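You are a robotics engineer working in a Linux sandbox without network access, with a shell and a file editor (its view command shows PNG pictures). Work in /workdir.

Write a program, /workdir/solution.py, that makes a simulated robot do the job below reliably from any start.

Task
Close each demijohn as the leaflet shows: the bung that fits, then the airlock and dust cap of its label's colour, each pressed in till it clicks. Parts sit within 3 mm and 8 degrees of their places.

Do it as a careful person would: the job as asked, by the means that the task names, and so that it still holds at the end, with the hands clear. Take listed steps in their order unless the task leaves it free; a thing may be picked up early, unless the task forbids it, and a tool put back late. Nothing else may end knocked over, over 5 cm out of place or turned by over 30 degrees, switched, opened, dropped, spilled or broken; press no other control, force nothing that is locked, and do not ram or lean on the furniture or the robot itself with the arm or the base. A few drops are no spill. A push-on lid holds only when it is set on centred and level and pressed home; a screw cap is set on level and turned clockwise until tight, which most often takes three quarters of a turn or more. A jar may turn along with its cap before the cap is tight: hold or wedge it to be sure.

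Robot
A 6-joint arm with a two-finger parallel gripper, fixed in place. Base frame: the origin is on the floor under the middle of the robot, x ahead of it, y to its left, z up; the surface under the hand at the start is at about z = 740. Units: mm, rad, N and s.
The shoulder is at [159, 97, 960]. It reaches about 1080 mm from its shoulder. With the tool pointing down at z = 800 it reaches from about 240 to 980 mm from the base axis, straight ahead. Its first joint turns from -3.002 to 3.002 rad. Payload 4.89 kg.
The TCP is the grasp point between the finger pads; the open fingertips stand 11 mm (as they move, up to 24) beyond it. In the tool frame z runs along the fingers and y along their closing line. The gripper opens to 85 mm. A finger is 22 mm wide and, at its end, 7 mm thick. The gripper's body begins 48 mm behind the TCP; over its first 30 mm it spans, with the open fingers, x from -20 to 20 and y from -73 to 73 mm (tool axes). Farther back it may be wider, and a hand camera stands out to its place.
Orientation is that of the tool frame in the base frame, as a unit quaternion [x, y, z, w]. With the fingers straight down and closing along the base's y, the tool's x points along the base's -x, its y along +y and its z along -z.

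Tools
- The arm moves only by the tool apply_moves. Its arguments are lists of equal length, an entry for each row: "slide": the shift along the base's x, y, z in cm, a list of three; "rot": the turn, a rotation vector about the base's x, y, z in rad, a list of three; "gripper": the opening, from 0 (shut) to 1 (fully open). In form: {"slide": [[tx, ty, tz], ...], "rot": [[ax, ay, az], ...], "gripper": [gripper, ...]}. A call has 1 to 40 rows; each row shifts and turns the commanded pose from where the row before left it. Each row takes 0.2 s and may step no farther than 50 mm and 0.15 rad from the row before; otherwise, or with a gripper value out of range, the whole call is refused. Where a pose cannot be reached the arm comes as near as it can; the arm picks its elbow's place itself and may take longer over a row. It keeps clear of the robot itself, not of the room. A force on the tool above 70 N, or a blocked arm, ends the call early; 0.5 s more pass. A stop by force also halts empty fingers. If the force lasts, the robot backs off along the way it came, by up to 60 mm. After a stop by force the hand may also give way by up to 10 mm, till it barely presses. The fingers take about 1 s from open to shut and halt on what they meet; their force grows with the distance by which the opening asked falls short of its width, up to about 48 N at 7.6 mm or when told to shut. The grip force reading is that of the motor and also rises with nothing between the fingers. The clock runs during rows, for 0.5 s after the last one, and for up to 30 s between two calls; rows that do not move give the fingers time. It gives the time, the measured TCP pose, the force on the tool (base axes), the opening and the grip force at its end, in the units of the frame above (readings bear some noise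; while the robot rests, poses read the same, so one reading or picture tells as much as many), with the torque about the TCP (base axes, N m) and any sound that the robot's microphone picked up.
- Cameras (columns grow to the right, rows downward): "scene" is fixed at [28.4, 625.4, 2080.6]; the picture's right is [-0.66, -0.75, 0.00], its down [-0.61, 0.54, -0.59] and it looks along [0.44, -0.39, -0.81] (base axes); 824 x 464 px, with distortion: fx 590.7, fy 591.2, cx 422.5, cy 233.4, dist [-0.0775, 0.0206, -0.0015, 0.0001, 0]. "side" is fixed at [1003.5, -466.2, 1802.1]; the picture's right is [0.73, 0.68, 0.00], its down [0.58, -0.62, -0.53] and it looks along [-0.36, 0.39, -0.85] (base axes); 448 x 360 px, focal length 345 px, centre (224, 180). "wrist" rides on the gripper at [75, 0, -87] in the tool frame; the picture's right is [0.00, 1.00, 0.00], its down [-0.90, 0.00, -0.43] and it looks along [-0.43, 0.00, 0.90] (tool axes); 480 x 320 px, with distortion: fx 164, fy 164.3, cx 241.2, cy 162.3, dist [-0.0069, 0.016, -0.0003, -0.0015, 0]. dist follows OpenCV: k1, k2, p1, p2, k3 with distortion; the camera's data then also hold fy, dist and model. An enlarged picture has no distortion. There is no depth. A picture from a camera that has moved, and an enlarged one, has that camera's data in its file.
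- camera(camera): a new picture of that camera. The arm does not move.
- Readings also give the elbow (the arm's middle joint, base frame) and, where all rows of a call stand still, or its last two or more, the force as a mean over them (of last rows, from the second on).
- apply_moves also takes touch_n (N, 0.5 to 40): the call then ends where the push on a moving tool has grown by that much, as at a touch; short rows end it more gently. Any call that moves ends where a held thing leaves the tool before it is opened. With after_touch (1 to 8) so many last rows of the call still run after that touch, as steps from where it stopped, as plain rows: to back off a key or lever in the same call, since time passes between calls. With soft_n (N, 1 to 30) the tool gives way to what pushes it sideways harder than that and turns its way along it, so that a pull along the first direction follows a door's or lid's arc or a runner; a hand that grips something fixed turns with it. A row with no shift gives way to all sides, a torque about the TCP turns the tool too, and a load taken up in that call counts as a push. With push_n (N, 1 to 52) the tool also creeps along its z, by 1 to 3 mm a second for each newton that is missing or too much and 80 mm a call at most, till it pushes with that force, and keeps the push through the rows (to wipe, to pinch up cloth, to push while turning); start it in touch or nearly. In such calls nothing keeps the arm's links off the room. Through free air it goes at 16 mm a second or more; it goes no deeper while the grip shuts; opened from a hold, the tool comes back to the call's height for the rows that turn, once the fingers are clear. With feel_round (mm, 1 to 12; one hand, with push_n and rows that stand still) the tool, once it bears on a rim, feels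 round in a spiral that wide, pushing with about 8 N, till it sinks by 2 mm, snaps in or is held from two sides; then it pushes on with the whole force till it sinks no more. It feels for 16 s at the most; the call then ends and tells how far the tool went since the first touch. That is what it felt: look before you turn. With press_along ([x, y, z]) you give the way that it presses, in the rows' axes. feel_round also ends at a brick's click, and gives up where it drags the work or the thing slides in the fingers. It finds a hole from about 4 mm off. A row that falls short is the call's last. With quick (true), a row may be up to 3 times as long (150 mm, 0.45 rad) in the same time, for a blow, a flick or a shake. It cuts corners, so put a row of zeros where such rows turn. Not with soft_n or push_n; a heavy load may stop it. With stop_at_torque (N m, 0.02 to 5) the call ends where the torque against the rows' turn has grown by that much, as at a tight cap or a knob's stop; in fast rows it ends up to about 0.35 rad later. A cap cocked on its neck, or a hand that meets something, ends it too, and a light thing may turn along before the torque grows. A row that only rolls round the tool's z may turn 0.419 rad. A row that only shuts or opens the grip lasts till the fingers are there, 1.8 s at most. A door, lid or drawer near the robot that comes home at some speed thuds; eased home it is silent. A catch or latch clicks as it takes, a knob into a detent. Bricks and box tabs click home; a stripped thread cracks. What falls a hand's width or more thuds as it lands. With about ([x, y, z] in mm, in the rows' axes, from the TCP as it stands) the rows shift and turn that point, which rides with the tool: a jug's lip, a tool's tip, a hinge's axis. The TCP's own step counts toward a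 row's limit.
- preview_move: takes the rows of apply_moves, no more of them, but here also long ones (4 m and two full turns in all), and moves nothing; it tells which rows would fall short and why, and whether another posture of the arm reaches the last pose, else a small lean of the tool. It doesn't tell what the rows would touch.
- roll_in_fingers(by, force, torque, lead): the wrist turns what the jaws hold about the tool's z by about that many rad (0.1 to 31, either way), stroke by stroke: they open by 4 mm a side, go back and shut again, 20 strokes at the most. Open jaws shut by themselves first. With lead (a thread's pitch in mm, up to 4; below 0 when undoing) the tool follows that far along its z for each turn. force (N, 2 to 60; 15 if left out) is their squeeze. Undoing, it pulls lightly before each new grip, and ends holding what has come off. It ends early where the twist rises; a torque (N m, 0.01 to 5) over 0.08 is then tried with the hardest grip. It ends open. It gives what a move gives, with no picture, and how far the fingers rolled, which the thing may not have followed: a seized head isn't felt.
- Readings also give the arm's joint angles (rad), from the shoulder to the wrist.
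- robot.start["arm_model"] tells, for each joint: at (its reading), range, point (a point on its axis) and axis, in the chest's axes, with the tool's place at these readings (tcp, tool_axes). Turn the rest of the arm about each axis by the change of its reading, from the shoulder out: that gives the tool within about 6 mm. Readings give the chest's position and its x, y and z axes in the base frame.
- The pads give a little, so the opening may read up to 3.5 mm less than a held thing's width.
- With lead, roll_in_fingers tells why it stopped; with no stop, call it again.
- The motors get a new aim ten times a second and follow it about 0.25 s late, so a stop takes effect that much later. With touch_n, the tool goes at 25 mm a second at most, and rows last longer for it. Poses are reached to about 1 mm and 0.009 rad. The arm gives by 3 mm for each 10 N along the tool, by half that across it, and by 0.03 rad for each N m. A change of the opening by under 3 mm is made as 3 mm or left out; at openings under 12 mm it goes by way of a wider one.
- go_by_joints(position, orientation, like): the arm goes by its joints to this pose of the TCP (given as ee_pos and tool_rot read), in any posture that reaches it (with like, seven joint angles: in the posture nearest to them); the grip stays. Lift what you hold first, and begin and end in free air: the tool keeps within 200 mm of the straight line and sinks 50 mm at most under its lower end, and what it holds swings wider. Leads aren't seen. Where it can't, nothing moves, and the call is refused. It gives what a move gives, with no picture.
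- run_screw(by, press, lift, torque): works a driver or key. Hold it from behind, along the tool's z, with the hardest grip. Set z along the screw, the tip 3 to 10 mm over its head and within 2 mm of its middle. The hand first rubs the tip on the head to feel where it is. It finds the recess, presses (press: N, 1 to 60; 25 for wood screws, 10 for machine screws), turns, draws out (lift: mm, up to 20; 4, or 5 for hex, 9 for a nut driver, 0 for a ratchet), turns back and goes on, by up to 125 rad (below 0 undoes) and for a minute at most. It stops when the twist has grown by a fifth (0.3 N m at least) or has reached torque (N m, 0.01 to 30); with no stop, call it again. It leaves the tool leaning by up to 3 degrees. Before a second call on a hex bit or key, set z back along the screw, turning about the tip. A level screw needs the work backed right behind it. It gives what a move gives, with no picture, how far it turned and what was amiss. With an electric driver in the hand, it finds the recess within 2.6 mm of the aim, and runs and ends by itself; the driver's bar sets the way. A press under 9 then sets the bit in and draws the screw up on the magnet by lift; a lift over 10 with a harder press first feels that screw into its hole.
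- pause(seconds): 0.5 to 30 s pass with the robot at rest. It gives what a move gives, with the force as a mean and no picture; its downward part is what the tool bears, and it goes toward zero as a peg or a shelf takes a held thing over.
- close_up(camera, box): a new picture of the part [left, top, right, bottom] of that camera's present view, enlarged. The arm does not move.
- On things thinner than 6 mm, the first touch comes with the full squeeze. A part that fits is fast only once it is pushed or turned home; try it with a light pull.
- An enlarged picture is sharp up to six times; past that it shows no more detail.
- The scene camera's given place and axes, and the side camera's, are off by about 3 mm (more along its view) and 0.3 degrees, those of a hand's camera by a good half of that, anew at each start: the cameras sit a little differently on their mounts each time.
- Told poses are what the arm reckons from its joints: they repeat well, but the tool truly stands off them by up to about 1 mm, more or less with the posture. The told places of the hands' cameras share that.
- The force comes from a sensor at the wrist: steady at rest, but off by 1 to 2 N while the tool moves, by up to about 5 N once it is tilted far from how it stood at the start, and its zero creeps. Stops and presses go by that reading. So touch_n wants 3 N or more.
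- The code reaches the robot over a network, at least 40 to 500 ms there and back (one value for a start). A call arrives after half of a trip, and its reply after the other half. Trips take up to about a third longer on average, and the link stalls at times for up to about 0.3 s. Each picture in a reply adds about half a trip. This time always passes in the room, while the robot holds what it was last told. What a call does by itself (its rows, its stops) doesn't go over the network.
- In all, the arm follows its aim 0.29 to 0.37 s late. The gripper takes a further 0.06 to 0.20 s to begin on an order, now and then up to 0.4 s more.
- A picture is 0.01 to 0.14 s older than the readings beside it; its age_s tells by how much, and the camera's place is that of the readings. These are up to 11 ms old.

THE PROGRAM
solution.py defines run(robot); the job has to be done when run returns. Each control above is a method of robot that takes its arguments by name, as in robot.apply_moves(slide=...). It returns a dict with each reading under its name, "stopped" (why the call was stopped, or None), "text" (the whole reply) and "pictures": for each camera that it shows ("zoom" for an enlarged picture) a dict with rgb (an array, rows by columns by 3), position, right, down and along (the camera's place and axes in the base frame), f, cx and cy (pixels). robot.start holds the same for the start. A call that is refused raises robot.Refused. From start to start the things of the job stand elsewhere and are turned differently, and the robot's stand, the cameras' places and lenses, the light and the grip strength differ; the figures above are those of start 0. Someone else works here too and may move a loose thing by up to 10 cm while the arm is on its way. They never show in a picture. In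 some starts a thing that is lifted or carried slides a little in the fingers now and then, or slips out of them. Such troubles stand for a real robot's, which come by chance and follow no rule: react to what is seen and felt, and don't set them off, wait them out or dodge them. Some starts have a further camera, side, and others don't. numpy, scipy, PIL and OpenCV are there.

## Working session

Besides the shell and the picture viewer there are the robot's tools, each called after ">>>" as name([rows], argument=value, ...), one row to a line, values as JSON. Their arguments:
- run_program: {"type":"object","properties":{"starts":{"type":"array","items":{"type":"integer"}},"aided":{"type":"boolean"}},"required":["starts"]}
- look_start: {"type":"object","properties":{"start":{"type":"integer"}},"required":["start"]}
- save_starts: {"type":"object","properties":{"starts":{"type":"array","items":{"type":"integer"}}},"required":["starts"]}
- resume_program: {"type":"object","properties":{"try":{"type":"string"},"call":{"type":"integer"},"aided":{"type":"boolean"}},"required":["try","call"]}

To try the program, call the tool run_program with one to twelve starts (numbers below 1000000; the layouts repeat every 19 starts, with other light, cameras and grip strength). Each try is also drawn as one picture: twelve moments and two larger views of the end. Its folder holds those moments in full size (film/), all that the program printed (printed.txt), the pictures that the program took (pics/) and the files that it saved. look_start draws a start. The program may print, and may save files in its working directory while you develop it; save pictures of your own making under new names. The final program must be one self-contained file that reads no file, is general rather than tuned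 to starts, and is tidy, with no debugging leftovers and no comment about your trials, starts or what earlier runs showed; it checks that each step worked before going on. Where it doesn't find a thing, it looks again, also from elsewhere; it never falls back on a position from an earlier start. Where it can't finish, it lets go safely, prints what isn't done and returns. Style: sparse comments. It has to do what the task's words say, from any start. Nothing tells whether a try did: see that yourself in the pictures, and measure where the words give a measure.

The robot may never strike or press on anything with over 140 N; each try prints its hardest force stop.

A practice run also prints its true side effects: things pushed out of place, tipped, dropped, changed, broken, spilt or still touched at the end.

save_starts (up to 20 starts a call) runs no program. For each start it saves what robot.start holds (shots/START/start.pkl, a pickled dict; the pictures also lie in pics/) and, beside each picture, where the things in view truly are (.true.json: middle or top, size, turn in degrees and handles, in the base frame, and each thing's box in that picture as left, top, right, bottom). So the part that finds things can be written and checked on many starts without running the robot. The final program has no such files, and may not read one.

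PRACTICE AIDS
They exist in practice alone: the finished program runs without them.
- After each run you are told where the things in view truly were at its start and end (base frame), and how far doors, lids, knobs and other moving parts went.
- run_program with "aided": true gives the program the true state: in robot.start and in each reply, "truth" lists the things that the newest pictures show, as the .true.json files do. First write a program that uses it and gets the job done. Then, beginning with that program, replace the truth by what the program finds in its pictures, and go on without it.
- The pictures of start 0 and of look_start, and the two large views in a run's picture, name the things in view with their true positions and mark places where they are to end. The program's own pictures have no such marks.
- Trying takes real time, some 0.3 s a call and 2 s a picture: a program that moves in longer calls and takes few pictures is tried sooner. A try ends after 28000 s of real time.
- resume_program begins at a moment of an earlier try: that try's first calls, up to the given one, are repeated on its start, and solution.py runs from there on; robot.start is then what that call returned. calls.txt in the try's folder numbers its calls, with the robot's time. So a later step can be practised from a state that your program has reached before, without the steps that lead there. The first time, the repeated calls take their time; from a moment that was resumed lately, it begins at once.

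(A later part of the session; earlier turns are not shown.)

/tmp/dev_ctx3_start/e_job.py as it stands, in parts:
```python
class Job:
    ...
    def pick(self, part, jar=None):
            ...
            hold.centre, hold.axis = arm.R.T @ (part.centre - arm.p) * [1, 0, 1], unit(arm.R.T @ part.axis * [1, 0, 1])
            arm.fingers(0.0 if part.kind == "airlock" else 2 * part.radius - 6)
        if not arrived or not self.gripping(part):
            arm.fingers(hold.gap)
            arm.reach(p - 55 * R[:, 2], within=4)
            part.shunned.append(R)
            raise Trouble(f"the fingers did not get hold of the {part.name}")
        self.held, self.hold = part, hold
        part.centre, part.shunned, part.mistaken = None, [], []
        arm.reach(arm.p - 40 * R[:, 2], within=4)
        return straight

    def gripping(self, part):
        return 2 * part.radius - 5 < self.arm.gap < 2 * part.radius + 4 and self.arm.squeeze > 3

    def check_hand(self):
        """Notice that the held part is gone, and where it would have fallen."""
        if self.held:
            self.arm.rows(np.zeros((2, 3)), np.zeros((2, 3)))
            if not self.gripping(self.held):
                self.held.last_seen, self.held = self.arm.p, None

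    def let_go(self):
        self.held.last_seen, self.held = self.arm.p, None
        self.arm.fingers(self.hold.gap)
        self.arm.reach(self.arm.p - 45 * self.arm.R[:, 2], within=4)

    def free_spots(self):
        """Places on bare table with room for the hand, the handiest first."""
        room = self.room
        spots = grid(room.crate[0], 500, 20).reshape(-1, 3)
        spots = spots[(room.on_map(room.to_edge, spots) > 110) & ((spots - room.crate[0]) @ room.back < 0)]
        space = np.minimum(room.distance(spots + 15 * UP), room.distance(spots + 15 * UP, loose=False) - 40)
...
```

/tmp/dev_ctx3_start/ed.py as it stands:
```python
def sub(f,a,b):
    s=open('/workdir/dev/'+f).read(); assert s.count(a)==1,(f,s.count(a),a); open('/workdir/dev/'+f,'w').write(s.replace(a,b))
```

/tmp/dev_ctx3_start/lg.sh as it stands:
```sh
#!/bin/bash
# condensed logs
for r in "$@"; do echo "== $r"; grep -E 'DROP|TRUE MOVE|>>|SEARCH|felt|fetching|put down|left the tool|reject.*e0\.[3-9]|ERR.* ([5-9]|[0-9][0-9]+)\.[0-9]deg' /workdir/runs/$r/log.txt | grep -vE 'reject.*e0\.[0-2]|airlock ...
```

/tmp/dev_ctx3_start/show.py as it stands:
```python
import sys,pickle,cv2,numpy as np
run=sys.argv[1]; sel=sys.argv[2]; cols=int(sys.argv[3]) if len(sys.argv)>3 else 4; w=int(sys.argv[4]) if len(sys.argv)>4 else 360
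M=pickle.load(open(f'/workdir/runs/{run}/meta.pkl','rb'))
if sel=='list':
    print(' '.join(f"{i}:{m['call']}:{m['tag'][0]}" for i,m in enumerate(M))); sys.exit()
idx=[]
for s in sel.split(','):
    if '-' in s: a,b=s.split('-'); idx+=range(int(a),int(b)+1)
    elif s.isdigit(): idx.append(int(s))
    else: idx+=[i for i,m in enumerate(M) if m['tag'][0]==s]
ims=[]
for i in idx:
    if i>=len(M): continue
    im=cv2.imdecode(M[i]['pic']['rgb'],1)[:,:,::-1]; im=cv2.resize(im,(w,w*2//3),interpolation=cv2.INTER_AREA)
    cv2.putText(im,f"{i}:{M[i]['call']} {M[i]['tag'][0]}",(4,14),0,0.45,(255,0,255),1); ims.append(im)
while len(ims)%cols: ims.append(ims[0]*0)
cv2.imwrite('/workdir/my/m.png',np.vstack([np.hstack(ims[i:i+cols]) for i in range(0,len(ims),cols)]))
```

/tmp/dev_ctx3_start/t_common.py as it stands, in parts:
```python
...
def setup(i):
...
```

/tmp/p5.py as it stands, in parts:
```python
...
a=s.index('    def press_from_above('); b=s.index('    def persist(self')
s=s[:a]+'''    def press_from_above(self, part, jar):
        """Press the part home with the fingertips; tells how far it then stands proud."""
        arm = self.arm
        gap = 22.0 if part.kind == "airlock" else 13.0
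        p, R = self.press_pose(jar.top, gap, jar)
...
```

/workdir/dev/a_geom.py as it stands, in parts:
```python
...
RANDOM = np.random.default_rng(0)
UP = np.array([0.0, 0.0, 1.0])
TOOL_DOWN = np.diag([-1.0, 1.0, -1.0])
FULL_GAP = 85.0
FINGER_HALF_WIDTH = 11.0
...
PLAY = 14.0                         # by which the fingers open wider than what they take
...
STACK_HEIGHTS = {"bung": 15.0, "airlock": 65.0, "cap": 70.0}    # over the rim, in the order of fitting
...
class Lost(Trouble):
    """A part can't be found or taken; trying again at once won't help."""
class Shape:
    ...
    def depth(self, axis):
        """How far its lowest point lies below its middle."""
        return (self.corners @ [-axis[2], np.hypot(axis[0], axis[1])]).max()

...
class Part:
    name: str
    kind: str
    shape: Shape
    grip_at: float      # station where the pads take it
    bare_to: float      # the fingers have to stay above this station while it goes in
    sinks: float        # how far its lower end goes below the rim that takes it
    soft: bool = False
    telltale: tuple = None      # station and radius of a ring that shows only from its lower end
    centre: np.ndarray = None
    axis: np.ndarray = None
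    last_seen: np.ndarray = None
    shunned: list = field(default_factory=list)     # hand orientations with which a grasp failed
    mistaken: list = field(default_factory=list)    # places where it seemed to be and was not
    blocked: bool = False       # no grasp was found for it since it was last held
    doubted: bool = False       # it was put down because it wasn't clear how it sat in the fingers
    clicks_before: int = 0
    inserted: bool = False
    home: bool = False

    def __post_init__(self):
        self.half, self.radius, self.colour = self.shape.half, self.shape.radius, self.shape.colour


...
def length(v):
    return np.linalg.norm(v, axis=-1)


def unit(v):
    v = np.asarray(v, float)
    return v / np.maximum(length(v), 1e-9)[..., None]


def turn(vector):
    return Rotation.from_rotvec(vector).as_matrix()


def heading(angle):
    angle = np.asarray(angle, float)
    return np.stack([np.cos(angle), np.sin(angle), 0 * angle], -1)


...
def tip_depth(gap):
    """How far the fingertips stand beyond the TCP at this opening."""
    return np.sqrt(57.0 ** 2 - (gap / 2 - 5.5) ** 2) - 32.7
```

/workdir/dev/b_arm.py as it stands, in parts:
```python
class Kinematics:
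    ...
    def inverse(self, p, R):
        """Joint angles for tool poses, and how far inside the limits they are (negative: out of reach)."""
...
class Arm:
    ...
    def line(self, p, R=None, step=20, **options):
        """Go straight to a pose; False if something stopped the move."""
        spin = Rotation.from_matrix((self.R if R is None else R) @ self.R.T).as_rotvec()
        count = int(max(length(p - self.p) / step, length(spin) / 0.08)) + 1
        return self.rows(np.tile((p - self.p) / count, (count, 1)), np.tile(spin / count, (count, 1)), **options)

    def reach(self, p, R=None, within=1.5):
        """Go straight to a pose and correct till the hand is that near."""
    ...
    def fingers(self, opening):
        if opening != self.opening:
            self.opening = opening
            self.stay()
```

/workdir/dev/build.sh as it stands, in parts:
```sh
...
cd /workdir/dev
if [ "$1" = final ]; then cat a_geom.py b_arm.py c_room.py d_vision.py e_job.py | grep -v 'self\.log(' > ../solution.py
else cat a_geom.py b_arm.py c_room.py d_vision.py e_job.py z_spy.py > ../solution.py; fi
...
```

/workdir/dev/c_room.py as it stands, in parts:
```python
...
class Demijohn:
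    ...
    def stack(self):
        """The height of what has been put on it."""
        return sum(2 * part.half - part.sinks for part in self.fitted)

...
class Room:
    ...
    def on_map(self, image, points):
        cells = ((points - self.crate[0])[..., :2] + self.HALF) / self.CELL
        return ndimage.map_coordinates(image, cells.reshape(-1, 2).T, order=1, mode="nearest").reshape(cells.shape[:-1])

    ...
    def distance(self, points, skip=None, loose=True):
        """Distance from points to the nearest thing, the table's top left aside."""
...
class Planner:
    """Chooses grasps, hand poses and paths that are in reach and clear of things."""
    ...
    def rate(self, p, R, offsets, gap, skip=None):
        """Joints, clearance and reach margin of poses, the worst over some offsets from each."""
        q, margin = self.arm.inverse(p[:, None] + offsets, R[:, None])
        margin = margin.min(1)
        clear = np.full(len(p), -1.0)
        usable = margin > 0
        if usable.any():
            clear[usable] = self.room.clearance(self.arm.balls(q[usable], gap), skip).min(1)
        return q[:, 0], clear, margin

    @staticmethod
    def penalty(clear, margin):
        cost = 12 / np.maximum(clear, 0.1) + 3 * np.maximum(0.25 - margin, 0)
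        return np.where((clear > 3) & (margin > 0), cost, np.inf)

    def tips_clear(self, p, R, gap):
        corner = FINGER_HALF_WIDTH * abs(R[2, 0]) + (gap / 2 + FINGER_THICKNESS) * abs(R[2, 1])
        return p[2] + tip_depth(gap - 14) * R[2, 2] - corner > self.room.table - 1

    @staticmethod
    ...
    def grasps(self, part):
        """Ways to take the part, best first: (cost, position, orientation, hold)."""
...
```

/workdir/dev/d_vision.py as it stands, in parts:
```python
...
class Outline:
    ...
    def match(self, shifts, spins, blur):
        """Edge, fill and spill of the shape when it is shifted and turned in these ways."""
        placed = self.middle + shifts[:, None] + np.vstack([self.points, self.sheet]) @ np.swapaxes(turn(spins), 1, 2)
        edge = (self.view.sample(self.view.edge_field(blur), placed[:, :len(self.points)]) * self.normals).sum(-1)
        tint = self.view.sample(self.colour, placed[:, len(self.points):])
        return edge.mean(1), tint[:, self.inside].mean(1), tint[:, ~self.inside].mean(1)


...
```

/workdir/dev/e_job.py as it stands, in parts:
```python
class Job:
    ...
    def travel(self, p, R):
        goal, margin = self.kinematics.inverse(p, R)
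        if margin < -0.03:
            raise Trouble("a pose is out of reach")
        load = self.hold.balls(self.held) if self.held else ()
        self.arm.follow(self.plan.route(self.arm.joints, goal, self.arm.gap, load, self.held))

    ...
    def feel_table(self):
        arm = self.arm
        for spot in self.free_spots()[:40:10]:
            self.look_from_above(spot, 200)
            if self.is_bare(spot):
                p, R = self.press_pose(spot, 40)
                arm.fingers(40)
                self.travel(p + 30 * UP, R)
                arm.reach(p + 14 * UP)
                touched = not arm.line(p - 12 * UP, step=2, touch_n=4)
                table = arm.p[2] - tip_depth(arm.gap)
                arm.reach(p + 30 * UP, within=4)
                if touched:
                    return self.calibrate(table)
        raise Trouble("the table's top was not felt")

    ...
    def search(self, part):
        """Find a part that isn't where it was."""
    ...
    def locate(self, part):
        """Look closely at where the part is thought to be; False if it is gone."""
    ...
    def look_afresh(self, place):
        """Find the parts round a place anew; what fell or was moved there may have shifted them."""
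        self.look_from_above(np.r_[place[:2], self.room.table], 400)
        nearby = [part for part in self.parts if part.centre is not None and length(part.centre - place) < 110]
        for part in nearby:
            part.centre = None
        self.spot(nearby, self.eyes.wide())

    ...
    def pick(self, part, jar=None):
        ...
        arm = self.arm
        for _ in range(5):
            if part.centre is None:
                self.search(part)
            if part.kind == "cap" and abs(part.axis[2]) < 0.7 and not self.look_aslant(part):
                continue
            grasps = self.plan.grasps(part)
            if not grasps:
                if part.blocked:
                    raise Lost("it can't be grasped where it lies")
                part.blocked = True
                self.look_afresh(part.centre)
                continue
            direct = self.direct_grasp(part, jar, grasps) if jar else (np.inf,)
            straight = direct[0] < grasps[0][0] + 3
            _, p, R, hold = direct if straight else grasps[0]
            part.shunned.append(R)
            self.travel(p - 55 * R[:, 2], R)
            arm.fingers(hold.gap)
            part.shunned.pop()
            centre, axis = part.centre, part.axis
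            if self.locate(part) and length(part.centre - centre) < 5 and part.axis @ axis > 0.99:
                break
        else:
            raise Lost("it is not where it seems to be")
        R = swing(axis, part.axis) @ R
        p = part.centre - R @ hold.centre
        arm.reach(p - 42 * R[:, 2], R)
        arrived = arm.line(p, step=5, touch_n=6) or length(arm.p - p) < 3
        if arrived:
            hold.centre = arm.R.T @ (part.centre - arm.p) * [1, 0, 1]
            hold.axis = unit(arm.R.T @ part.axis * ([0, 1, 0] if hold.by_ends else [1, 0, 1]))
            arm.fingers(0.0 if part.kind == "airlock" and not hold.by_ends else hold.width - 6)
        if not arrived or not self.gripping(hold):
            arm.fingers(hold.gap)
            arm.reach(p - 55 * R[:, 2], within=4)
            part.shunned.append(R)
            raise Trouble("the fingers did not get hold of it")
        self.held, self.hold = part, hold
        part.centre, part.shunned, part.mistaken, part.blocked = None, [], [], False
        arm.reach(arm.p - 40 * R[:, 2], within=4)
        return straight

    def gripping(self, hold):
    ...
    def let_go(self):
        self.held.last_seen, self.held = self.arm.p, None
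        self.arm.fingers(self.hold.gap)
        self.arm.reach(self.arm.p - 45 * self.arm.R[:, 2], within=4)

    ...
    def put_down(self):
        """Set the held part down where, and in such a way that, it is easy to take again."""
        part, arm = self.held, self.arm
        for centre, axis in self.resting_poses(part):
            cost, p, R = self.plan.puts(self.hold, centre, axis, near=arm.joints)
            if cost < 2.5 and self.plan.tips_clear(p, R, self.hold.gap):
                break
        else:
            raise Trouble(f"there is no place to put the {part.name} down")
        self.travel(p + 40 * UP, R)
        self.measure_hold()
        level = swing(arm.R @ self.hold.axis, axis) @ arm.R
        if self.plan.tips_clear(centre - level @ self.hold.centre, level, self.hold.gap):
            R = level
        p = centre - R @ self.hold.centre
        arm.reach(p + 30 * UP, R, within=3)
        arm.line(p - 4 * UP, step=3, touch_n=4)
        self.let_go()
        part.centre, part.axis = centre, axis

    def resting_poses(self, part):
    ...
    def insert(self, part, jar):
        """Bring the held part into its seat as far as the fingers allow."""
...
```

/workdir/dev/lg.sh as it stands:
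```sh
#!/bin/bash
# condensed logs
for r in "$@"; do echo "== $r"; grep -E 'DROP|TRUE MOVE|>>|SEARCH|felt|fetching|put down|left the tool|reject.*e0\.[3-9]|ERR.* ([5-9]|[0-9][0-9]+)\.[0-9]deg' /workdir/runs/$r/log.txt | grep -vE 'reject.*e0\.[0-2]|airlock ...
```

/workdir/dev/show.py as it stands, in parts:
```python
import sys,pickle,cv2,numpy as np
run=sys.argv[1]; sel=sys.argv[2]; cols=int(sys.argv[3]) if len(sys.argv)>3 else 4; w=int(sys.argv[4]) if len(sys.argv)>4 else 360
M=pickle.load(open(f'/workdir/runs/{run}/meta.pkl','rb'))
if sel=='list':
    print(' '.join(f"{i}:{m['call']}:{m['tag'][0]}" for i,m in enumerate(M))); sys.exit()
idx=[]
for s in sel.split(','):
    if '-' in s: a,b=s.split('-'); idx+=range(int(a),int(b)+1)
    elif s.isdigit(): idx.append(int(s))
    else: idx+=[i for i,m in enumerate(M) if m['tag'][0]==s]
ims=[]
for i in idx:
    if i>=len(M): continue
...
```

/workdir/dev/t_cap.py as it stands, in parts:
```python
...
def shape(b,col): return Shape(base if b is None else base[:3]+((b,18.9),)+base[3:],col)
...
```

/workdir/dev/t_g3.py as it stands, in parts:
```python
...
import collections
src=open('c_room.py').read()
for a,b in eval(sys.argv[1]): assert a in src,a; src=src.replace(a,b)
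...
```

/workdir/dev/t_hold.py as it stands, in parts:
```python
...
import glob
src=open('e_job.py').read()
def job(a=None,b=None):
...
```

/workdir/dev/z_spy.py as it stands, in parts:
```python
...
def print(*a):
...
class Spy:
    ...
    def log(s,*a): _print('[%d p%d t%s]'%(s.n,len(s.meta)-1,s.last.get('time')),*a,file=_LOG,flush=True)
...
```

```bash
cd /workdir && grep -n "blue dust cap\|SEARCH\|HEARD None\|>>" runs/025_start214/log.txt | cut -c1-220 | tail -40; python3 dev/show.py 025_start214 list; echo; dev/lg.sh 025_start213 025_start222 025_start219 025_start223
```

```text
14:[21 p14 t71.2] accept blue dust cap e0.73 f0.90 s0.00 x0.33 [ 599.7 -630.4  752.5] [0. 0. 1.] 
27:[55 p27 t167.0] fetching blue dust cap
28:[58 p28 t177.9] accept blue dust cap e0.70 f0.88 s0.00 x0.17 [ 600.  -631.4  747. ] [0. 0. 1.] 
29:[62 p28 t187.1] picked blue dust cap straight False hold [ 0.8  0.  18.5] [-0.1  0.  -1. ] gap 37.6 36.1
30:[62 p28 t187.1] put down blue dust cap
31:[64 p29 t193.6] hold blue dust cap ['e0.66 f0.97 s0.01 x0.14', 'e0.66 f0.97 s0.01 x0.15'] moved [0.2 0.2 0.5] turned 0.0 gap 37.6 36.9 
86:[206 p48 t508.5] accept blue dust cap e0.72 f0.95 s0.00 x0.16 [ 505.5 -327.6  746.8] [0. 0. 1.] 
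87:[210 p48 t517.2] picked blue dust cap straight True hold [-0.3  0.  17.6] [ 0. -0. -1.] gap 37.6 36.4
88:[211 p48 t522.7] HEARD None STOP stopped in row 23: the held thing left the tool; the commanded pose is now the measured one gap 31.7 at [171.7, -650.0, 845.1] F [0.9, 0.8, 0.1]
89:>> blue dust cap: the move was stopped (stopped in row 23: the held thing left the tool; the commanded pose is now the measured one)
90:[212 p48 t524.0] SEARCH blue dust cap [ 171.7 -649.9  845.1]
91:[216 p50 t529.3] accept blue dust cap e0.65 f0.88 s0.00 x0.39 [ 263.  -594.1  746.9] [ 0.  0. -1.] 
92:[219 p51 t541.8] accept blue dust cap e0.58 f0.89 s0.00 x0.23 [ 263.2 -594.1  746.8] [ 0.  0. -1.] 
93:[223 p51 t550.4] picked blue dust cap straight False hold [-5.2 -0.  22.9] [-0.7  0.   0.7] gap 37.6 36.5
94:[223 p51 t550.4] put down blue dust cap
96:>> blue dust cap: the move was stopped (stopped in row 25: the held thing left the tool; the commanded pose is now the measured one)
97:[225 p51 t558.5] SEARCH blue dust cap [ 151.1 -600.1 1100.1]
98:[229 p53 t567.3] accept blue dust cap e0.38 f0.86 s0.00 x0.30 [ 342.9 -588.9  758.4] [ 0.2 -1.   0. ] 
99:[231 p54 t574.5] accept blue dust cap e0.41 f0.87 s0.00 x0.11 [ 342.7 -588.3  759. ] [-0.3  1.   0. ] 
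100:[234 p56 t578.8] accept blue dust cap e0.48 f0.92 s0.00 x0.34 [ 343.1 -588.7  758.7] [ 0.3 -1.   0. ] 
101:[236 p57 t584.8] accept blue dust cap e0.39 f0.87 s0.00 x0.14 [ 343.3 -590.   758.1] [ 0.3 -1.   0. ] 
102:>> blue dust cap: it can't be grasped where it lies
123:[291 p64 t702.5] accept blue dust cap e0.39 f0.86 s0.00 x0.13 [ 343.3 -590.1  757.8] [ 0.3 -1.   0. ] 
124:>> blue dust cap: it can't be grasped where it lies
125:>> not done: blue dust cap
126:>> calls 292 pics 65 cpu 112
0:2:neck 1:4:neck 2:6:neck 3:8:neck 4:10:wide 5:11:far 6:12:far 7:13:far 8:14:far 9:15:far 10:16:far 11:17:far 12:19:wide 13:20:far 14:21:far 15:23:wide 16:24:far 17:26:wide 18:27:far 19:28:far 20:29:far 21:31:wide 22:33:wide 23:34:wide 24:35:wide 25:37:bare 26:45:locate 27:51:hold 28:58:locate 29:64:hold 30:71:locate 31:77:hold 32:78:mouth 33:95:locate 34:101:hold 35:102:mouth 36:120:locate 37:126:hold 38:127:mouth 39:147:locate 40:154:hold 41:155:mouth 42:167:locate 43:174:hold 44:175:mouth 45:187:locate 46:194:hold 47:195:mouth 48:206:locate 49:215:wide 50:216:far 51:219:locate 52:228:wide 53:229:far 54:231:locate 55:233:locate 56:234:far 57:236:locate 58:239:locate 59:245:hold 60:246:mouth 61:264:locate 62:270:hold 63:271:mouth 64:291:locate

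== 025_start213
[19 p12 t58.7] reject silicone bung e0.36 f0.68 s0.12 x0.31 [ 179.9 1177.1  752.6] [-0.9 -0.4  0. ] 
[20 p13 t58.7] reject silicone bung e0.31 f0.59 s0.24 x0.27 [ 162.1 1214.2  752.4] [-0.9 -0.4  0. ] 
[25 p17 t79.4] reject silicone bung e0.30 f0.69 s0.30 x0.29 [774.  894.  752.4] [ 0.9 -0.5  0. ] 
[61 p33 t177.2] felt 11.3 [-0.6  0.6  6.6] [ -1.4  -0.8 -11.3]
[109 p38 t271.7] put down cork bung
[148 p43 t351.1] put down blue airlock
[166 p46 t402.2] HEARD None STOP stopped in row 28: the held thing left the tool; the commanded pose is now the measured one gap 0.0 at [316.9, 418.5, 805.6] F [1.5, 1.0,
>> blue airlock: the move was stopped (stopped in row 28: the held thing left the tool; the commanded pose is now the measured one)
[167 p46 t403.5] SEARCH blue airlock [317.  418.3 805.7]
[178 p49 t431.9] put down blue airlock
>> yellow airlock: the arm fell short of its aim
[235 p58 t572.8] put down yellow airlock
[268 p63 t644.1] HEARD None STOP stopped in row 8: the held thing left the tool; the commanded pose is now the measured one gap 31.9 at [185.1, 538.2, 845.2] F [0.4, 0.1,
>> blue dust cap: the move was stopped (stopped in row 8: the held thing left the tool; the commanded pose is now the measured one)
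[269 p63 t645.4] SEARCH blue dust cap [185.1 538.4 845.2]
[280 p66 t665.6] put down blue dust cap
>> blue dust cap: the arm fell short of its aim
[299 p69 t715.4] put down blue dust cap
[317 p72 t758.6] HEARD thud STOP stopped in row 30: the held thing left the tool; the commanded pose is now the measured one gap 31.6 at [486.1, 241.2, 944.8] F [2.4, 0.5
>> blue dust cap: the move was stopped (stopped in row 30: the held thing left the tool; the commanded pose is now the measured one)
[318 p72 t759.8] SEARCH blue dust cap [486.2 241.2 944.6]
[329 p75 t784.1] put down blue dust cap
>> all three demijohns are closed
>> calls 420 pics 87 cpu 145
== 025_start222
[132 p33 t345.4] felt 18.5 [-1.1 -0.4  6.3] [  1.1  -3.1 -18.5]
[237 p46 t598.2] HEARD None STOP stopped in row 17: the held thing left the tool; the commanded pose is now the measured one gap 32.0 at [544.1, -348.8, 845.7] F [0.0, 0.
>> yellow dust cap: the move was stopped (stopped in row 17: the held thing left the tool; the commanded pose is now the measured one)
[238 p46 t599.7] SEARCH yellow dust cap [ 544.1 -348.9  845.8]
[252 p50 t639.2] HEARD thud STOP stopped in row 27: the held thing left the tool; the commanded pose is now the measured one gap 31.6 at [285.2, -554.3, 921.2] F [-1.0, -
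>> yellow dust cap: the move was stopped (stopped in row 27: the held thing left the tool; the commanded pose is now the measured one)
[253 p50 t640.6] SEARCH yellow dust cap [ 285.2 -554.3  921.2]
[264 p53 t667.0] put down yellow dust cap
[282 p56 t713.8] HEARD None STOP stopped in row 7: the held thing left the tool; the commanded pose is now the measured one gap 30.4 at [554.1, -196.8, 838.1] F [-0.4, 0.
>> yellow dust cap: the move was stopped (stopped in row 7: the held thing left the tool; the commanded pose is now the measured one)
[283 p56 t715.2] SEARCH yellow dust cap [ 554.2 -196.7  838.1]
>> all three demijohns are closed
>> calls 320 pics 63 cpu 95
== 025_start219
[38 p21 t110.2] fetching blue airlock
[46 p22 t133.9] put down blue airlock
[67 p26 t194.5] felt 9.9 [-0.5 -0.6  6.8] [-0.1  0.9 -9.9]
[93 p29 t262.6] felt 10.6 [ 0.3 -0.4  7.1] [ -0.4   0.8 -10.6]
[123 p32 t320.9] felt 9.9 [-1.8  0.8  6.9] [-0.4  0.3 -9.9]
[233 p45 t566.9] HEARD thud STOP stopped in row 15: the held thing left the tool; the commanded pose is now the measured one gap 31.5 at [538.0, -286.5, 894.6] F [0.4, 0.
>> yellow dust cap: the move was stopped (stopped in row 15: the held thing left the tool; the commanded pose is now the measured one)
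[234 p45 t568.2] SEARCH yellow dust cap [ 538.  -286.6  894.6]
>> all three demijohns are closed
>> calls 297 pics 58 cpu 88
== 025_start223
>> looking again: the arm fell short of its aim
[18 p9 t49.7] reject silicone bung e0.48 f0.52 s0.00 x0.41 [ 265.  -189.4  759.6] [0.3 1.  0. ] 
[19 p10 t49.7] reject silicone bung e0.32 f0.82 s0.33 x0.30 [321.3 -90.3 759.5] [-0.5 -0.8  0. ] 
[47 p27 t148.7] fetching red airlock
[54 p28 t168.9] put down red airlock
[60 p29 t186.9] fetching red dust cap
[67 p30 t207.9] put down red dust cap
>> all three demijohns are closed
>> calls 290 pics 59 cpu 93
```

View /workdir/runs/025_start214/film.png

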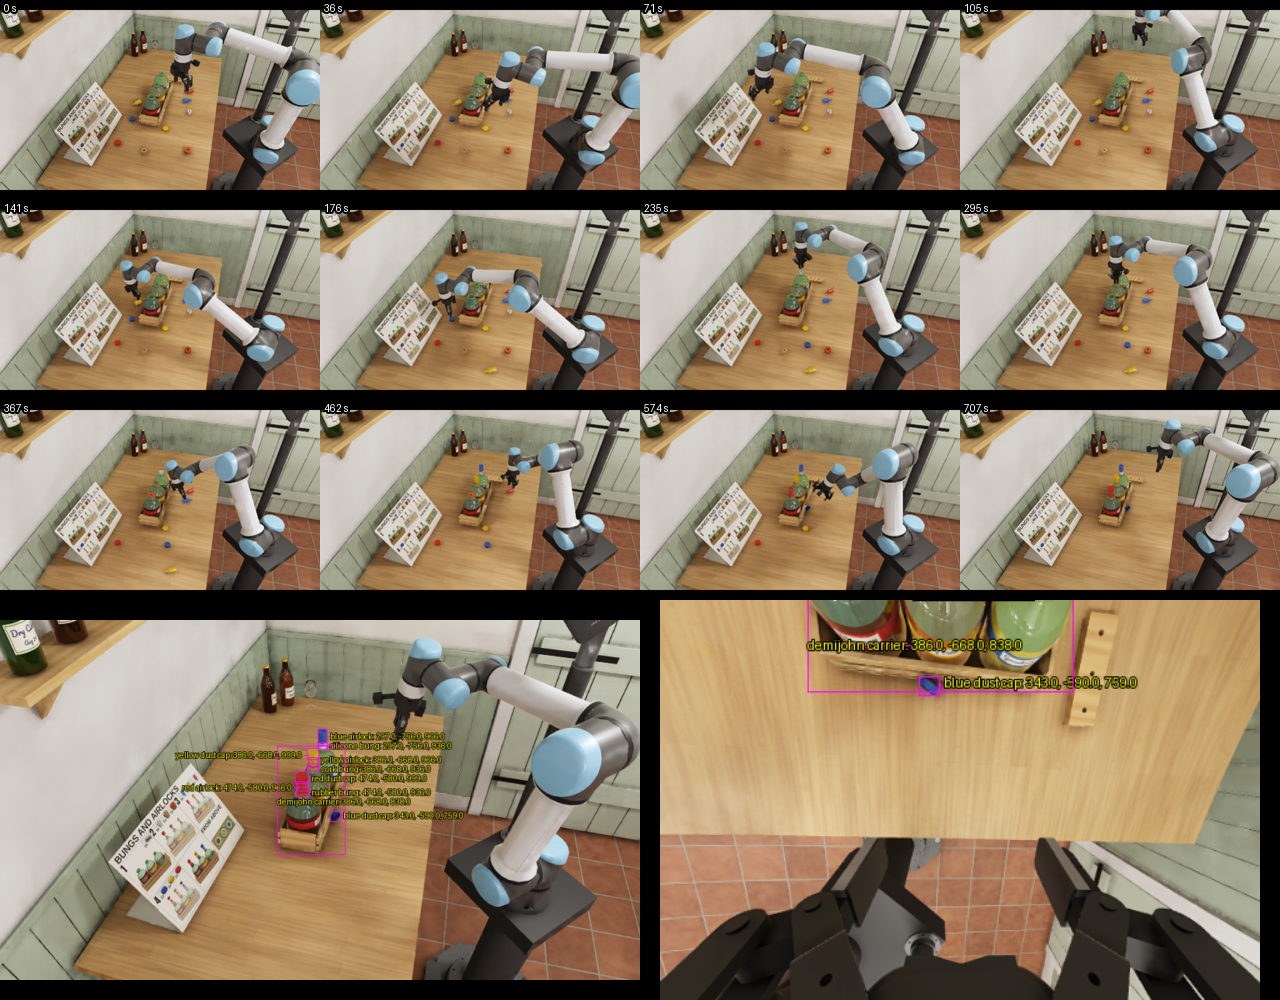

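```bash
cd /workdir && for d in runs/02[0-35]_* runs/01[5-9]_*; do [ -f $d/log.txt ] || continue; grep -q DROP $d/log.txt && continue; python3 - "$d" <<'EOF'
import sys,re
d=sys.argv[1]; last=None; out=[]; npick=0
for l in open(d+'/log.txt'):
    m=re.match(r'\[(\d+) p\S+ t([\d.]+)\] picked (.*?) straight (\w+) hold (\[.*?\]) (\[.*?\]) gap ([\d.]+) ([\d.]+)',l)
    if m: last=m; npick+=1
    m=re.match(r'\[(\d+) p\S+ t([\d.]+)\] HEARD.*left the tool.*at (\[.*?\])',l)
    if m and last: out.append('   pick#%d %s dt=%.1f calls=%d hold%s %s F%s at%s'%(npick,last[3],float(m[2])-float(last[2]),int(m[1])-int(last[1]),last[5],last[6],last[8],m[3]))
if out: print(d,'picks',npick); print('\n'.join(out))
EOF
done; ls runs | grep -E '^(01[5-9]|02[0-35])' | wc -l; python3 dev/show.py 025_start214 52-57 3 480
```

```text
runs/020_start1 picks 9
   pick#8 yellow dust cap dt=2.6 calls=1 hold[-0.1 -0.  19.7] [ 0.2  0.  -1. ] F26.0 at[705.6, 449.0, 1037.3]
runs/020_start11 picks 9
   pick#8 blue dust cap dt=58.7 calls=25 hold[ 2. -0. 23.] [-0.5 -0.  -0.9] F28.7 at[740.0, -254.1, 804.1]
runs/020_start12 picks 10
   pick#5 red airlock dt=7.0 calls=1 hold[-14.8  -0.    9.6] [1.  0.  0.3] F53.2 at[453.2, 400.6, 930.2]
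runs/021_start113 picks 9
   pick#2 cork bung dt=54.0 calls=26 hold[-1.3  0.  19. ] [ 0.1 -0.  -1. ] F34.0 at[314.9, 490.7, 773.9]
runs/021_start119 picks 18
   pick#4 cork bung dt=51.4 calls=23 hold[ 0.3  0.  17.8] [-0.  0. -1.] F45.6 at[427.9, -224.3, 773.2]
   pick#7 yellow airlock dt=8.8 calls=1 hold[12.7 -0.  21.8] [-0.9  0.  -0.5] F53.0 at[311.0, -567.3, 982.2]
   pick#11 yellow dust cap dt=4.9 calls=1 hold[ 0.5 -0.  19.4] [-0.1  0.  -1. ] F41.1 at[278.0, -593.4, 1035.3]
   pick#12 yellow dust cap dt=4.5 calls=1 hold[-4.  -0.  22.5] [-0.7  0.   0.7] F50.6 at[404.0, -512.7, 958.0]
   pick#13 yellow dust cap dt=6.3 calls=1 hold[-4.9  0.  23.3] [-0.7  0.   0.7] F44.8 at[564.5, -255.2, 826.2]
   pick#15 yellow dust cap dt=145.9 calls=43 hold[ 3.   0.  12.5] [-0.9 -0.  -0.5] F43.8 at[416.5, -393.4, 809.4]
runs/021_start126 picks 11
   pick#1 rubber bung dt=2.8 calls=1 hold[-0.6 -0.  18. ] [ 0.1 -0.  -1. ] F12.7 at[817.3, 161.4, 926.2]
runs/021_start149 picks 11
   pick#5 blue airlock dt=7.4 calls=1 hold[13.1 -0.  22.4] [-0.9 -0.  -0.5] F62.4 at[566.6, -116.1, 950.0]
runs/022_start119 picks 13
   pick#7 yellow airlock dt=9.0 calls=1 hold[13.7  0.  21.2] [-0.9 -0.  -0.5] F52.8 at[309.7, -563.7, 1018.1]
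   pick#13 red dust cap dt=4.8 calls=1 hold[-0.  -0.  18.7] [ 0.  0. -1.] F39.5 at[543.2, -677.0, 1055.5]
runs/023_start201 picks 11
   pick#9 yellow dust cap dt=3.0 calls=1 hold[ 0.8 -0.  18.9] [-0.1 -0.  -1. ] F36.9 at[588.9, -305.7, 845.2]
runs/023_start203 picks 14
   pick#2 silicone bung dt=25.3 calls=6 hold[ 7.3 -0.  20.4] [-0.9  0.  -0.5] F12.8 at[573.5, -96.7, 800.8]
runs/023_start206 picks 10
   pick#3 cork bung dt=2.4 calls=1 hold[ 1.4 -0.  19.4] [-0.2 -0.  -1. ] F33.8 at[828.7, -30.1, 929.2]
runs/023_start209 picks 10
   pick#1 silicone bung dt=62.0 calls=25 hold[ 1.1  0.  20.7] [-0.2 -0.  -1. ] F13.9 at[573.8, 13.2, 772.4]
   pick#4 blue airlock dt=4.4 calls=1 hold[12.5 -0.  21.7] [-0.9  0.  -0.5] F58.9 at[549.8, -203.7, 875.2]
runs/025_start213 picks 19
   pick#6 blue airlock dt=6.5 calls=1 hold[12.2  0.  22.2] [-0.9 -0.  -0.5] F63.5 at[316.9, 418.5, 805.6]
   pick#12 blue dust cap dt=2.3 calls=1 hold[-0.3 -0.  18.3] [ 0.  0. -1.] F36.7 at[185.1, 538.2, 845.2]
   pick#15 blue dust cap dt=6.7 calls=1 hold[ 2.5  0.  12.8] [-0.9  0.  -0.5] F38.9 at[486.1, 241.2, 944.8]
runs/025_start214 picks 12
   pick#9 blue dust cap dt=5.5 calls=1 hold[-0.3  0.  17.6] [ 0. -0. -1.] F36.4 at[171.7, -650.0, 845.1]
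   pick#10 blue dust cap dt=6.8 calls=1 hold[-5.2 -0.  22.9] [-0.7  0.   0.7] F36.5 at[150.7, -600.3, 1100.0]
runs/025_start219 picks 11
   pick#9 yellow dust cap dt=3.9 calls=1 hold[ 1.  -0.  18.6] [-0.1  0.  -1. ] F41.9 at[538.0, -286.5, 894.6]
runs/025_start222 picks 13
   pick#9 yellow dust cap dt=4.4 calls=1 hold[ 0.3  0.  17.8] [-0.  0. -1.] F28.5 at[544.1, -348.8, 845.7]
   pick#10 yellow dust cap dt=6.7 calls=1 hold[ 2.9  0.  13.8] [-1.  0. -0.] F28.3 at[285.2, -554.3, 921.2]
   pick#12 yellow dust cap dt=2.5 calls=1 hold[ 1.6  0.  12.6] [-0.9 -0.  -0.5] F28.5 at[554.1, -196.8, 838.1]
runs/016_start9 picks 12
   pick#6 red airlock dt=6.6 calls=1 hold[14.1 -0.  21.2] [-0.9 -0.  -0.3] F62.6 at[467.3, -655.3, 1016.0]
   pick#7 red airlock dt=48.1 calls=17 hold[0.1 0.  3.2] [0. 1. 0.] F36.2 at[550.0, -128.0, 803.1]
56
```

View /workdir/my/m.png

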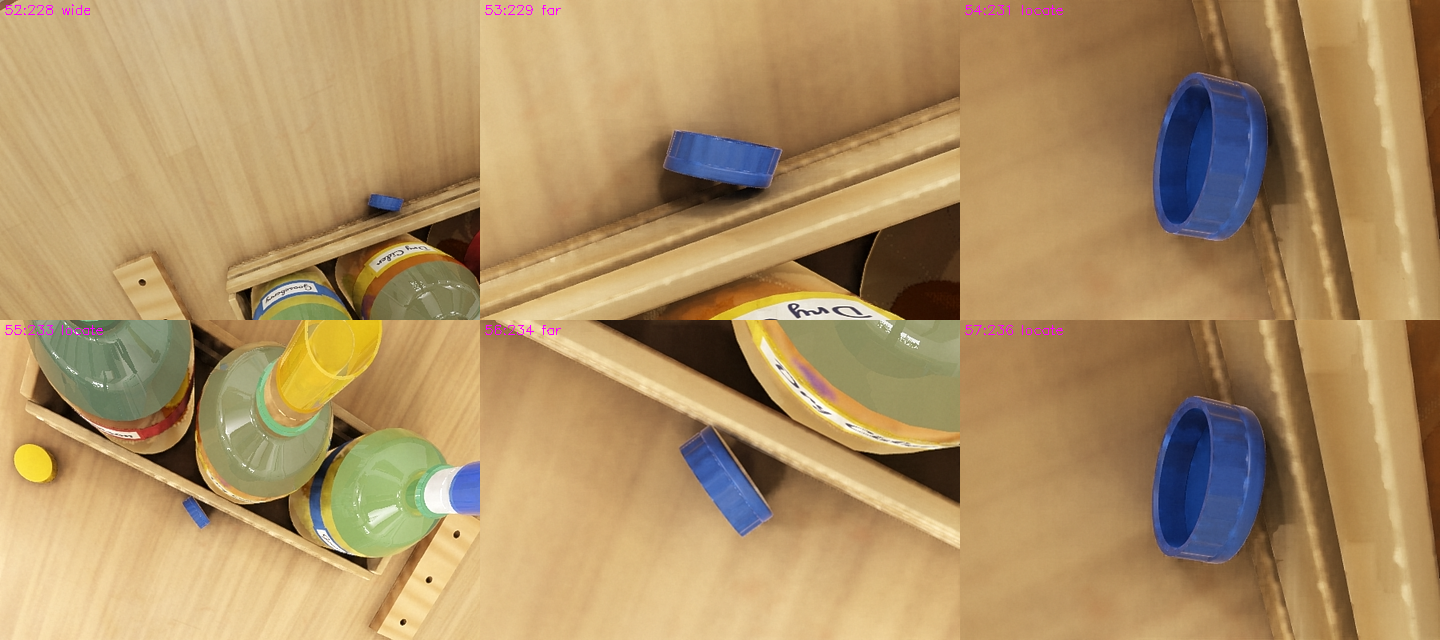

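```bash
cd /workdir/dev && cat > t_reach.py <<'EOF'
from t_common import *
s,K,room,parts,o,u,v=setup(14)
print(K.base,K.upper,K.fore,K.wrist,K.hand,K.offsets,K.limits)
for lean in (0,30,45,55,60,65,70,75):
    best=[]
    for roll in range(0,360,90):
        b=0
        for r in range(800,1200,3):
            for yaw in (-20,-10,0,10):
                out=heading(-0.9); R=turn(np.radians(yaw)*UP)@turn(np.radians(lean)*np.cross(out,UP))@turn((-0.9+np.radians(roll))*UP)@TOOL_DOWN
                p=K.base*[1,1,0]+r*out+757*UP-14*R[:,2]
                q,m=K.inverse(p,R)
                if m>0: b=r
        best.append(b)
    print(lean,best)
EOF
python3 t_reach.py; grep -n "red airlock" ../runs/023_start204/log.txt | cut -c1-200 | head -20; ls ../runs/025_start214; sed -n 220,230p ../runs/025_start214/calls.txt | cut -c1-200; grep -n "calibrated\|survey" ../runs/025_start214/log.txt | cut -c1-300
```

```text
[ 60.   -0.1 960.1] 424.9864527978606 392.00731806831004 99.99821999999999 242.00984999999997 [np.float64(138.01416), np.float64(6.979440000000001), np.float64(133.99232)] [[-2.91  2.91]
 [-1.6   1.89]
 [ 0.18  2.8 ]
 [-1.09  4.7 ]
 [ 0.4   2.52]
 [-2.99  2.99]]
0 [920, 920, 920, 920]
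30 [1037, 1037, 1034, 1037]
45 [1070, 1070, 1067, 1070]
55 [1079, 1079, 1076, 1079]
60 [1079, 1079, 1076, 1079]
65 [1076, 1076, 1073, 1076]
70 [1070, 1070, 986, 1070]
75 [1064, 1064, 0, 1064]
9:[19 p12 t53.0] reject red airlock e0.13 f0.82 s0.01 x0.14 [ 652.5 -555.8  776.3] [ 0.  0. -1.] 
12:[23 p15 t66.8] accept red airlock e0.54 f0.89 s0.00 x0.14 [ 468.1 -903.3  756.8] [0.3 1.  0. ] 
21:[42 p25 t119.3] fetching red airlock
22:[45 p26 t129.9] reject red airlock e0.03 f0.00 s0.00 x0.04 [ 469.1 -900.2  756. ] [0.2 1.  0. ] 
23:[45 p26 t129.9] reject red airlock e0.09 f0.00 s0.00 x0.08 [ 442.5 -930.8  756.3] [-0.5  0.9  0. ] 
24:[45 p26 t129.9] SEARCH red airlock [ 468.1 -903.3  756. ]
25:[49 p28 t139.1] accept red airlock e0.48 f0.91 s0.00 x0.16 [ 503.9 -992.2  756. ] [-0.  1.  0.] 
26:[49 p28 t139.1] SEARCH red airlock [ 503.9 -992.2  756. ]
27:[52 p30 t143.6] accept red airlock e0.44 f0.91 s0.00 x0.17 [ 504.1 -992.7  756.2] [-0.  1.  0.] 
28:>> red airlock: it can't be grasped where it lies
64:[145 p41 t349.9] fetching red airlock
65:>> red airlock: it can't be grasped where it lies
82:>> red airlock: it can't be grasped where it lies
83:>> red airlock: it can't be grasped where it lies
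84:[184 p47 t441.6] fetching red airlock
85:>> red airlock: it can't be grasped where it lies
106:>> not done: red airlock, red dust cap
calls.txt
film
film.png
log.txt
meta.pkl
pics
printed.txt
solution.py
texts.txt
220 544.0 s apply_moves
221 546.9 s apply_moves
222 548.9 s apply_moves
223 550.4 s apply_moves
224 557.2 s apply_moves
225 558.5 s apply_moves
226 560.7 s apply_moves
227 567.3 s apply_moves
228 567.5 s close_up
229 567.7 s close_up
230 574.5 s apply_moves
1:[8 p3 t24.0] calibrated [ 0.9 -0.4 -0. ] table 745.3 crate [ 385.6 -667.6  745.3] pitch [124.6 125. ]
19:[35 p24 t108.9] survey ['blue', 'yellow', 'red'] block (array([ 144.5, -865.7,  745.3]), array([ 0.7, -0.7,  0. ])) leaflet (array([ 797.2, -559.9,  745.3]), array([0.7, 0.7, 0. ])) missing []
21:[42 p25 t132.6] calibrated [ 0.9 -0.4 -5.3] table 740.0 crate [ 385.6 -667.6  740. ] pitch [124.5 125. ]
```

>>> save_starts(starts=[214,204])

```text
shots/214: start.pkl, pics/000_scene.true.json, pics/000_wrist.true.json, pics/000_side.true.json
shots/204: start.pkl, pics/000_scene.true.json, pics/000_wrist.true.json, pics/000_side.true.json
```

```bash
cd /workdir/dev && cat > /tmp/p2.py <<'EOF'
import sys; sys.path.insert(0,'/workdir/dev')
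from ed import sub
sub('a_geom.py','''    blocked: bool = False       # no grasp was found for it since it was last held
''','')
sub('c_room.py','''    @staticmethod
    def look_offset(R):''','''    def way_out(self, part):
        """A level shift that brings the part away from other things, and nearer if it can."""
        shifts = 80 * heading(np.arange(24) * np.pi / 12)
        ways = part.centre + np.multiply.outer([0.25, 0.5, 0.75, 1], shifts)
        space = np.minimum(self.room.distance(ways, part), self.room.on_map(self.room.to_edge, ways))
        return shifts[np.argmax(np.minimum(space, 60).mean(0) + 0.1 * shifts @ unit(self.arm.base - part.centre))]

    def pinch(self, part, shift):
        """A hand pose and opening from which the fingers close on the part anyhow and can shift it so."""
        yaw, lean, station, aside = (a.reshape(-1, 1) for a in np.meshgrid(
            np.radians(np.arange(0, 360, 10)), np.radians(np.arange(-56, 57, 14)), (-0.7, 0, 0.7), (-6, 0, 6)))
        R = turn(yaw * UP) @ turn(lean * [0, 1, 0]) @ TOOL_DOWN
        x, z = R[:, :, 0], R[:, :, 2]
        grip = part.centre + station * part.half * part.axis + aside * x
        beyond = np.minimum((self.room.table + 2.5 + FINGER_HALF_WIDTH * np.abs(x[:, 2]) - grip[:, 2]) / z[:, 2], 12)
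        p = grip + (beyond - tip_depth(2 * part.radius))[:, None] * z
        offsets = np.stack([0 * z, -25 * z, -55 * z, 0 * z + shift], 1)
        shaky = np.where(beyond > 2.5, 0.1 * np.abs(aside[:, 0]) + np.abs(station[:, 0]) - 0.05 * beyond, np.inf)
        found = []
        for gap in (2 * part.radius + PLAY, 2 * part.radius + 2 * PLAY, FULL_GAP):
            q, clear, margin = self.rate(p, R, offsets, gap)
            cost = shaky + self.penalty(clear, margin) + 0.1 * np.abs(q[:, 5])
            found.append((cost.min(), np.argmin(cost), gap))
        cost, best, gap = min(found)
        if not np.isfinite(cost):
            raise Lost("it can't be grasped where it lies")
        return p[best], R[best], gap

    @staticmethod
    def look_offset(R):''')
sub('e_job.py','''        arm = self.arm
        for _ in range(5):
            if part.centre is None:
                self.search(part)
''','''        arm, stuck = self.arm, False
        for _ in range(6):
            if part.centre is None:
                self.search(part)
''')
sub('e_job.py','''                if part.blocked:
                    raise Lost("it can't be grasped where it lies")
                part.blocked = True
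                self.look_afresh(part.centre)
                continue
''','''                if stuck:
                    self.draw_out(part)
                stuck = True
                self.look_afresh(part.last_seen)
                continue
''')
sub('e_job.py','''        arm.reach(p - 42 * R[:, 2], R)
        arrived = arm.line(p, step=5, touch_n=6) or length(arm.p - p) < 3
        if arrived:
''','''        arrived = self.approach(p, R)
        if arrived:
''')
sub('e_job.py','''        part.centre, part.shunned, part.mistaken, part.blocked = None, [], [], False
        arm.reach(arm.p - 40 * R[:, 2], within=4)
        return straight
''','''        part.centre, part.shunned, part.mistaken = None, [], []
        arm.reach(arm.p - 40 * R[:, 2], within=4)
        return straight

    def approach(self, p, R):
        """Bring the open fingers round a part; False if they meet something on the way."""
        self.arm.reach(p - 42 * R[:, 2], R)
        return self.arm.line(p, step=5, touch_n=6) or length(self.arm.p - p) < 3

    def draw_out(self, part):
        """Pinch a part that lies too tight or too far out for a grasp, and slide it into the open."""
        arm, centre, shift = self.arm, part.centre, self.plan.way_out(part)
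        p, R, gap = self.plan.pinch(part, shift)
        self.travel(p - 55 * R[:, 2], R)
        arm.fingers(gap)
        if self.locate(part) and length(part.centre - centre) < 5:
            p = p + part.centre - centre
            if self.approach(p, R):
                arm.fingers(0.0 if part.kind == "airlock" else 2 * part.radius - 6)
                arm.line(arm.p + shift, step=5, touch_n=12)
                part.centre = part.last_seen = part.centre + (arm.p - p) * [1, 1, 0]
                arm.fingers(gap)
            arm.reach(arm.p - 55 * R[:, 2], within=4)
''')
sub('e_job.py','''        self.let_go()
        part.centre, part.axis = centre, axis
''','''        self.let_go()
        part.centre, part.axis, part.last_seen = centre, axis, centre
''')
EOF
python3 /tmp/p2.py
cat > t_pinch.py <<'EOF'
from t_common import *
def flat(room):
    room.to_edge=np.full((181,181),400.)
def tryit(P,part,tag):
    t=time.time(); g=P.grasps(part)
    if g: return 'grasp'
    sh=P.way_out(part)
    try:
        p,R,gap=P.pinch(part,sh); 
        if tag: print(tag,'shift',sh,'p',p-part.centre,'z',R[:,2],'y',R[:,1],gap,'%.1fs'%(time.time()-t))
        return 'pinch'
    except Lost: return 'none'
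s,K,room,parts,o,u,v=setup(5); flat(room); P=Planner(K,room); N={p.name:p for p in parts}
for p in parts: p.centre=None
room.least_stack=65
c=N['blue dust cap']; c.centre=np.array([343.3,-590,759.]); c.axis=unit([.25,-1,0]); print(tryit(P,c,'214')); c.centre=None
s,K,room,parts,o,u,v=setup(14); flat(room); P=Planner(K,room); N={p.name:p for p in parts}
c=N['red airlock']; c.centre=np.array([504,-992.5,756.]); c.axis=unit([0,1,0]); print(tryit(P,c,'204'))
import collections
for lay in (0,5,6):
    s,K,room,parts,o,u,v=setup(lay); flat(room); P=Planner(K,room); N={p.name:p for p in parts}
    for p in parts: p.centre=None
    for name in ('blue dust cap','blue airlock','silicone bung','rubber bung'):
        part=N[name]; room.least_stack=STACK_HEIGHTS[part.kind]
        for side in (-1,1):
            res=[]
            for ang in ['up']+list(range(0,360,30)):
                if ang=='up' and part.kind=='airlock': continue
                ax=UP if ang=='up' else turn(np.radians(ang)*UP)@u
                back=room.back*side
                cs=abs(ax@back); ext=part.half*cs+part.radius*np.sqrt(max(1-cs*cs,0))
                part.axis=ax; part.centre=o+RANDOM.uniform(-150,150)*u+(70.5+ext)*back+part.shape.depth(ax)*UP
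                res.append(tryit(P,part,None)[0])
            print(lay,name,'front' if side<0 else 'behind',''.join(res),flush=True)
        part.centre=None
EOF
time python3 t_pinch.py
```

```text
214 shift [-56.57  56.57   0.  ] p [-9.66 11.52  7.73] z [ 0.43 -0.51 -0.74] y [0.77 0.64 0.  ] 85.0 2.9s
pinch
none
0 blue dust cap front ggppgppgppppp
0 blue dust cap behind ggnnnnngnngnn
0 blue airlock front gggggggggggg
0 blue airlock behind nngggnnggggg
0 silicone bung front ggpgggpgppppp
0 silicone bung behind ggpppppgpgggp
0 rubber bung front ggpgggpgppppp
0 rubber bung behind gppppppgpgggp
5 blue dust cap front ggppgppgppppp
5 blue dust cap behind nnnnnnnnnnnnn
5 blue airlock front gggggggggggg
5 blue airlock behind nnnnnnnnnnnn
5 silicone bung front ggpgggpgppppp
5 silicone bung behind ggnnnnngngggn
5 rubber bung front ggpgggpgppppp
5 rubber bung behind gnnnnnngngggn
6 blue dust cap front ggppgppgppppp
6 blue dust cap behind nnnnnnnnnnnnn
6 blue airlock front gggggggggggg
6 blue airlock behind nnnnnnnnnnnn
6 silicone bung front ggpgggpgppppp
6 silicone bung behind nnnpnnnnnggnn
6 rubber bung front ggpgggpgppppp
6 rubber bung behind gnnnnpnnngggn
real	7m49.257s
user	6m58.883s
sys	0m41.268s
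```

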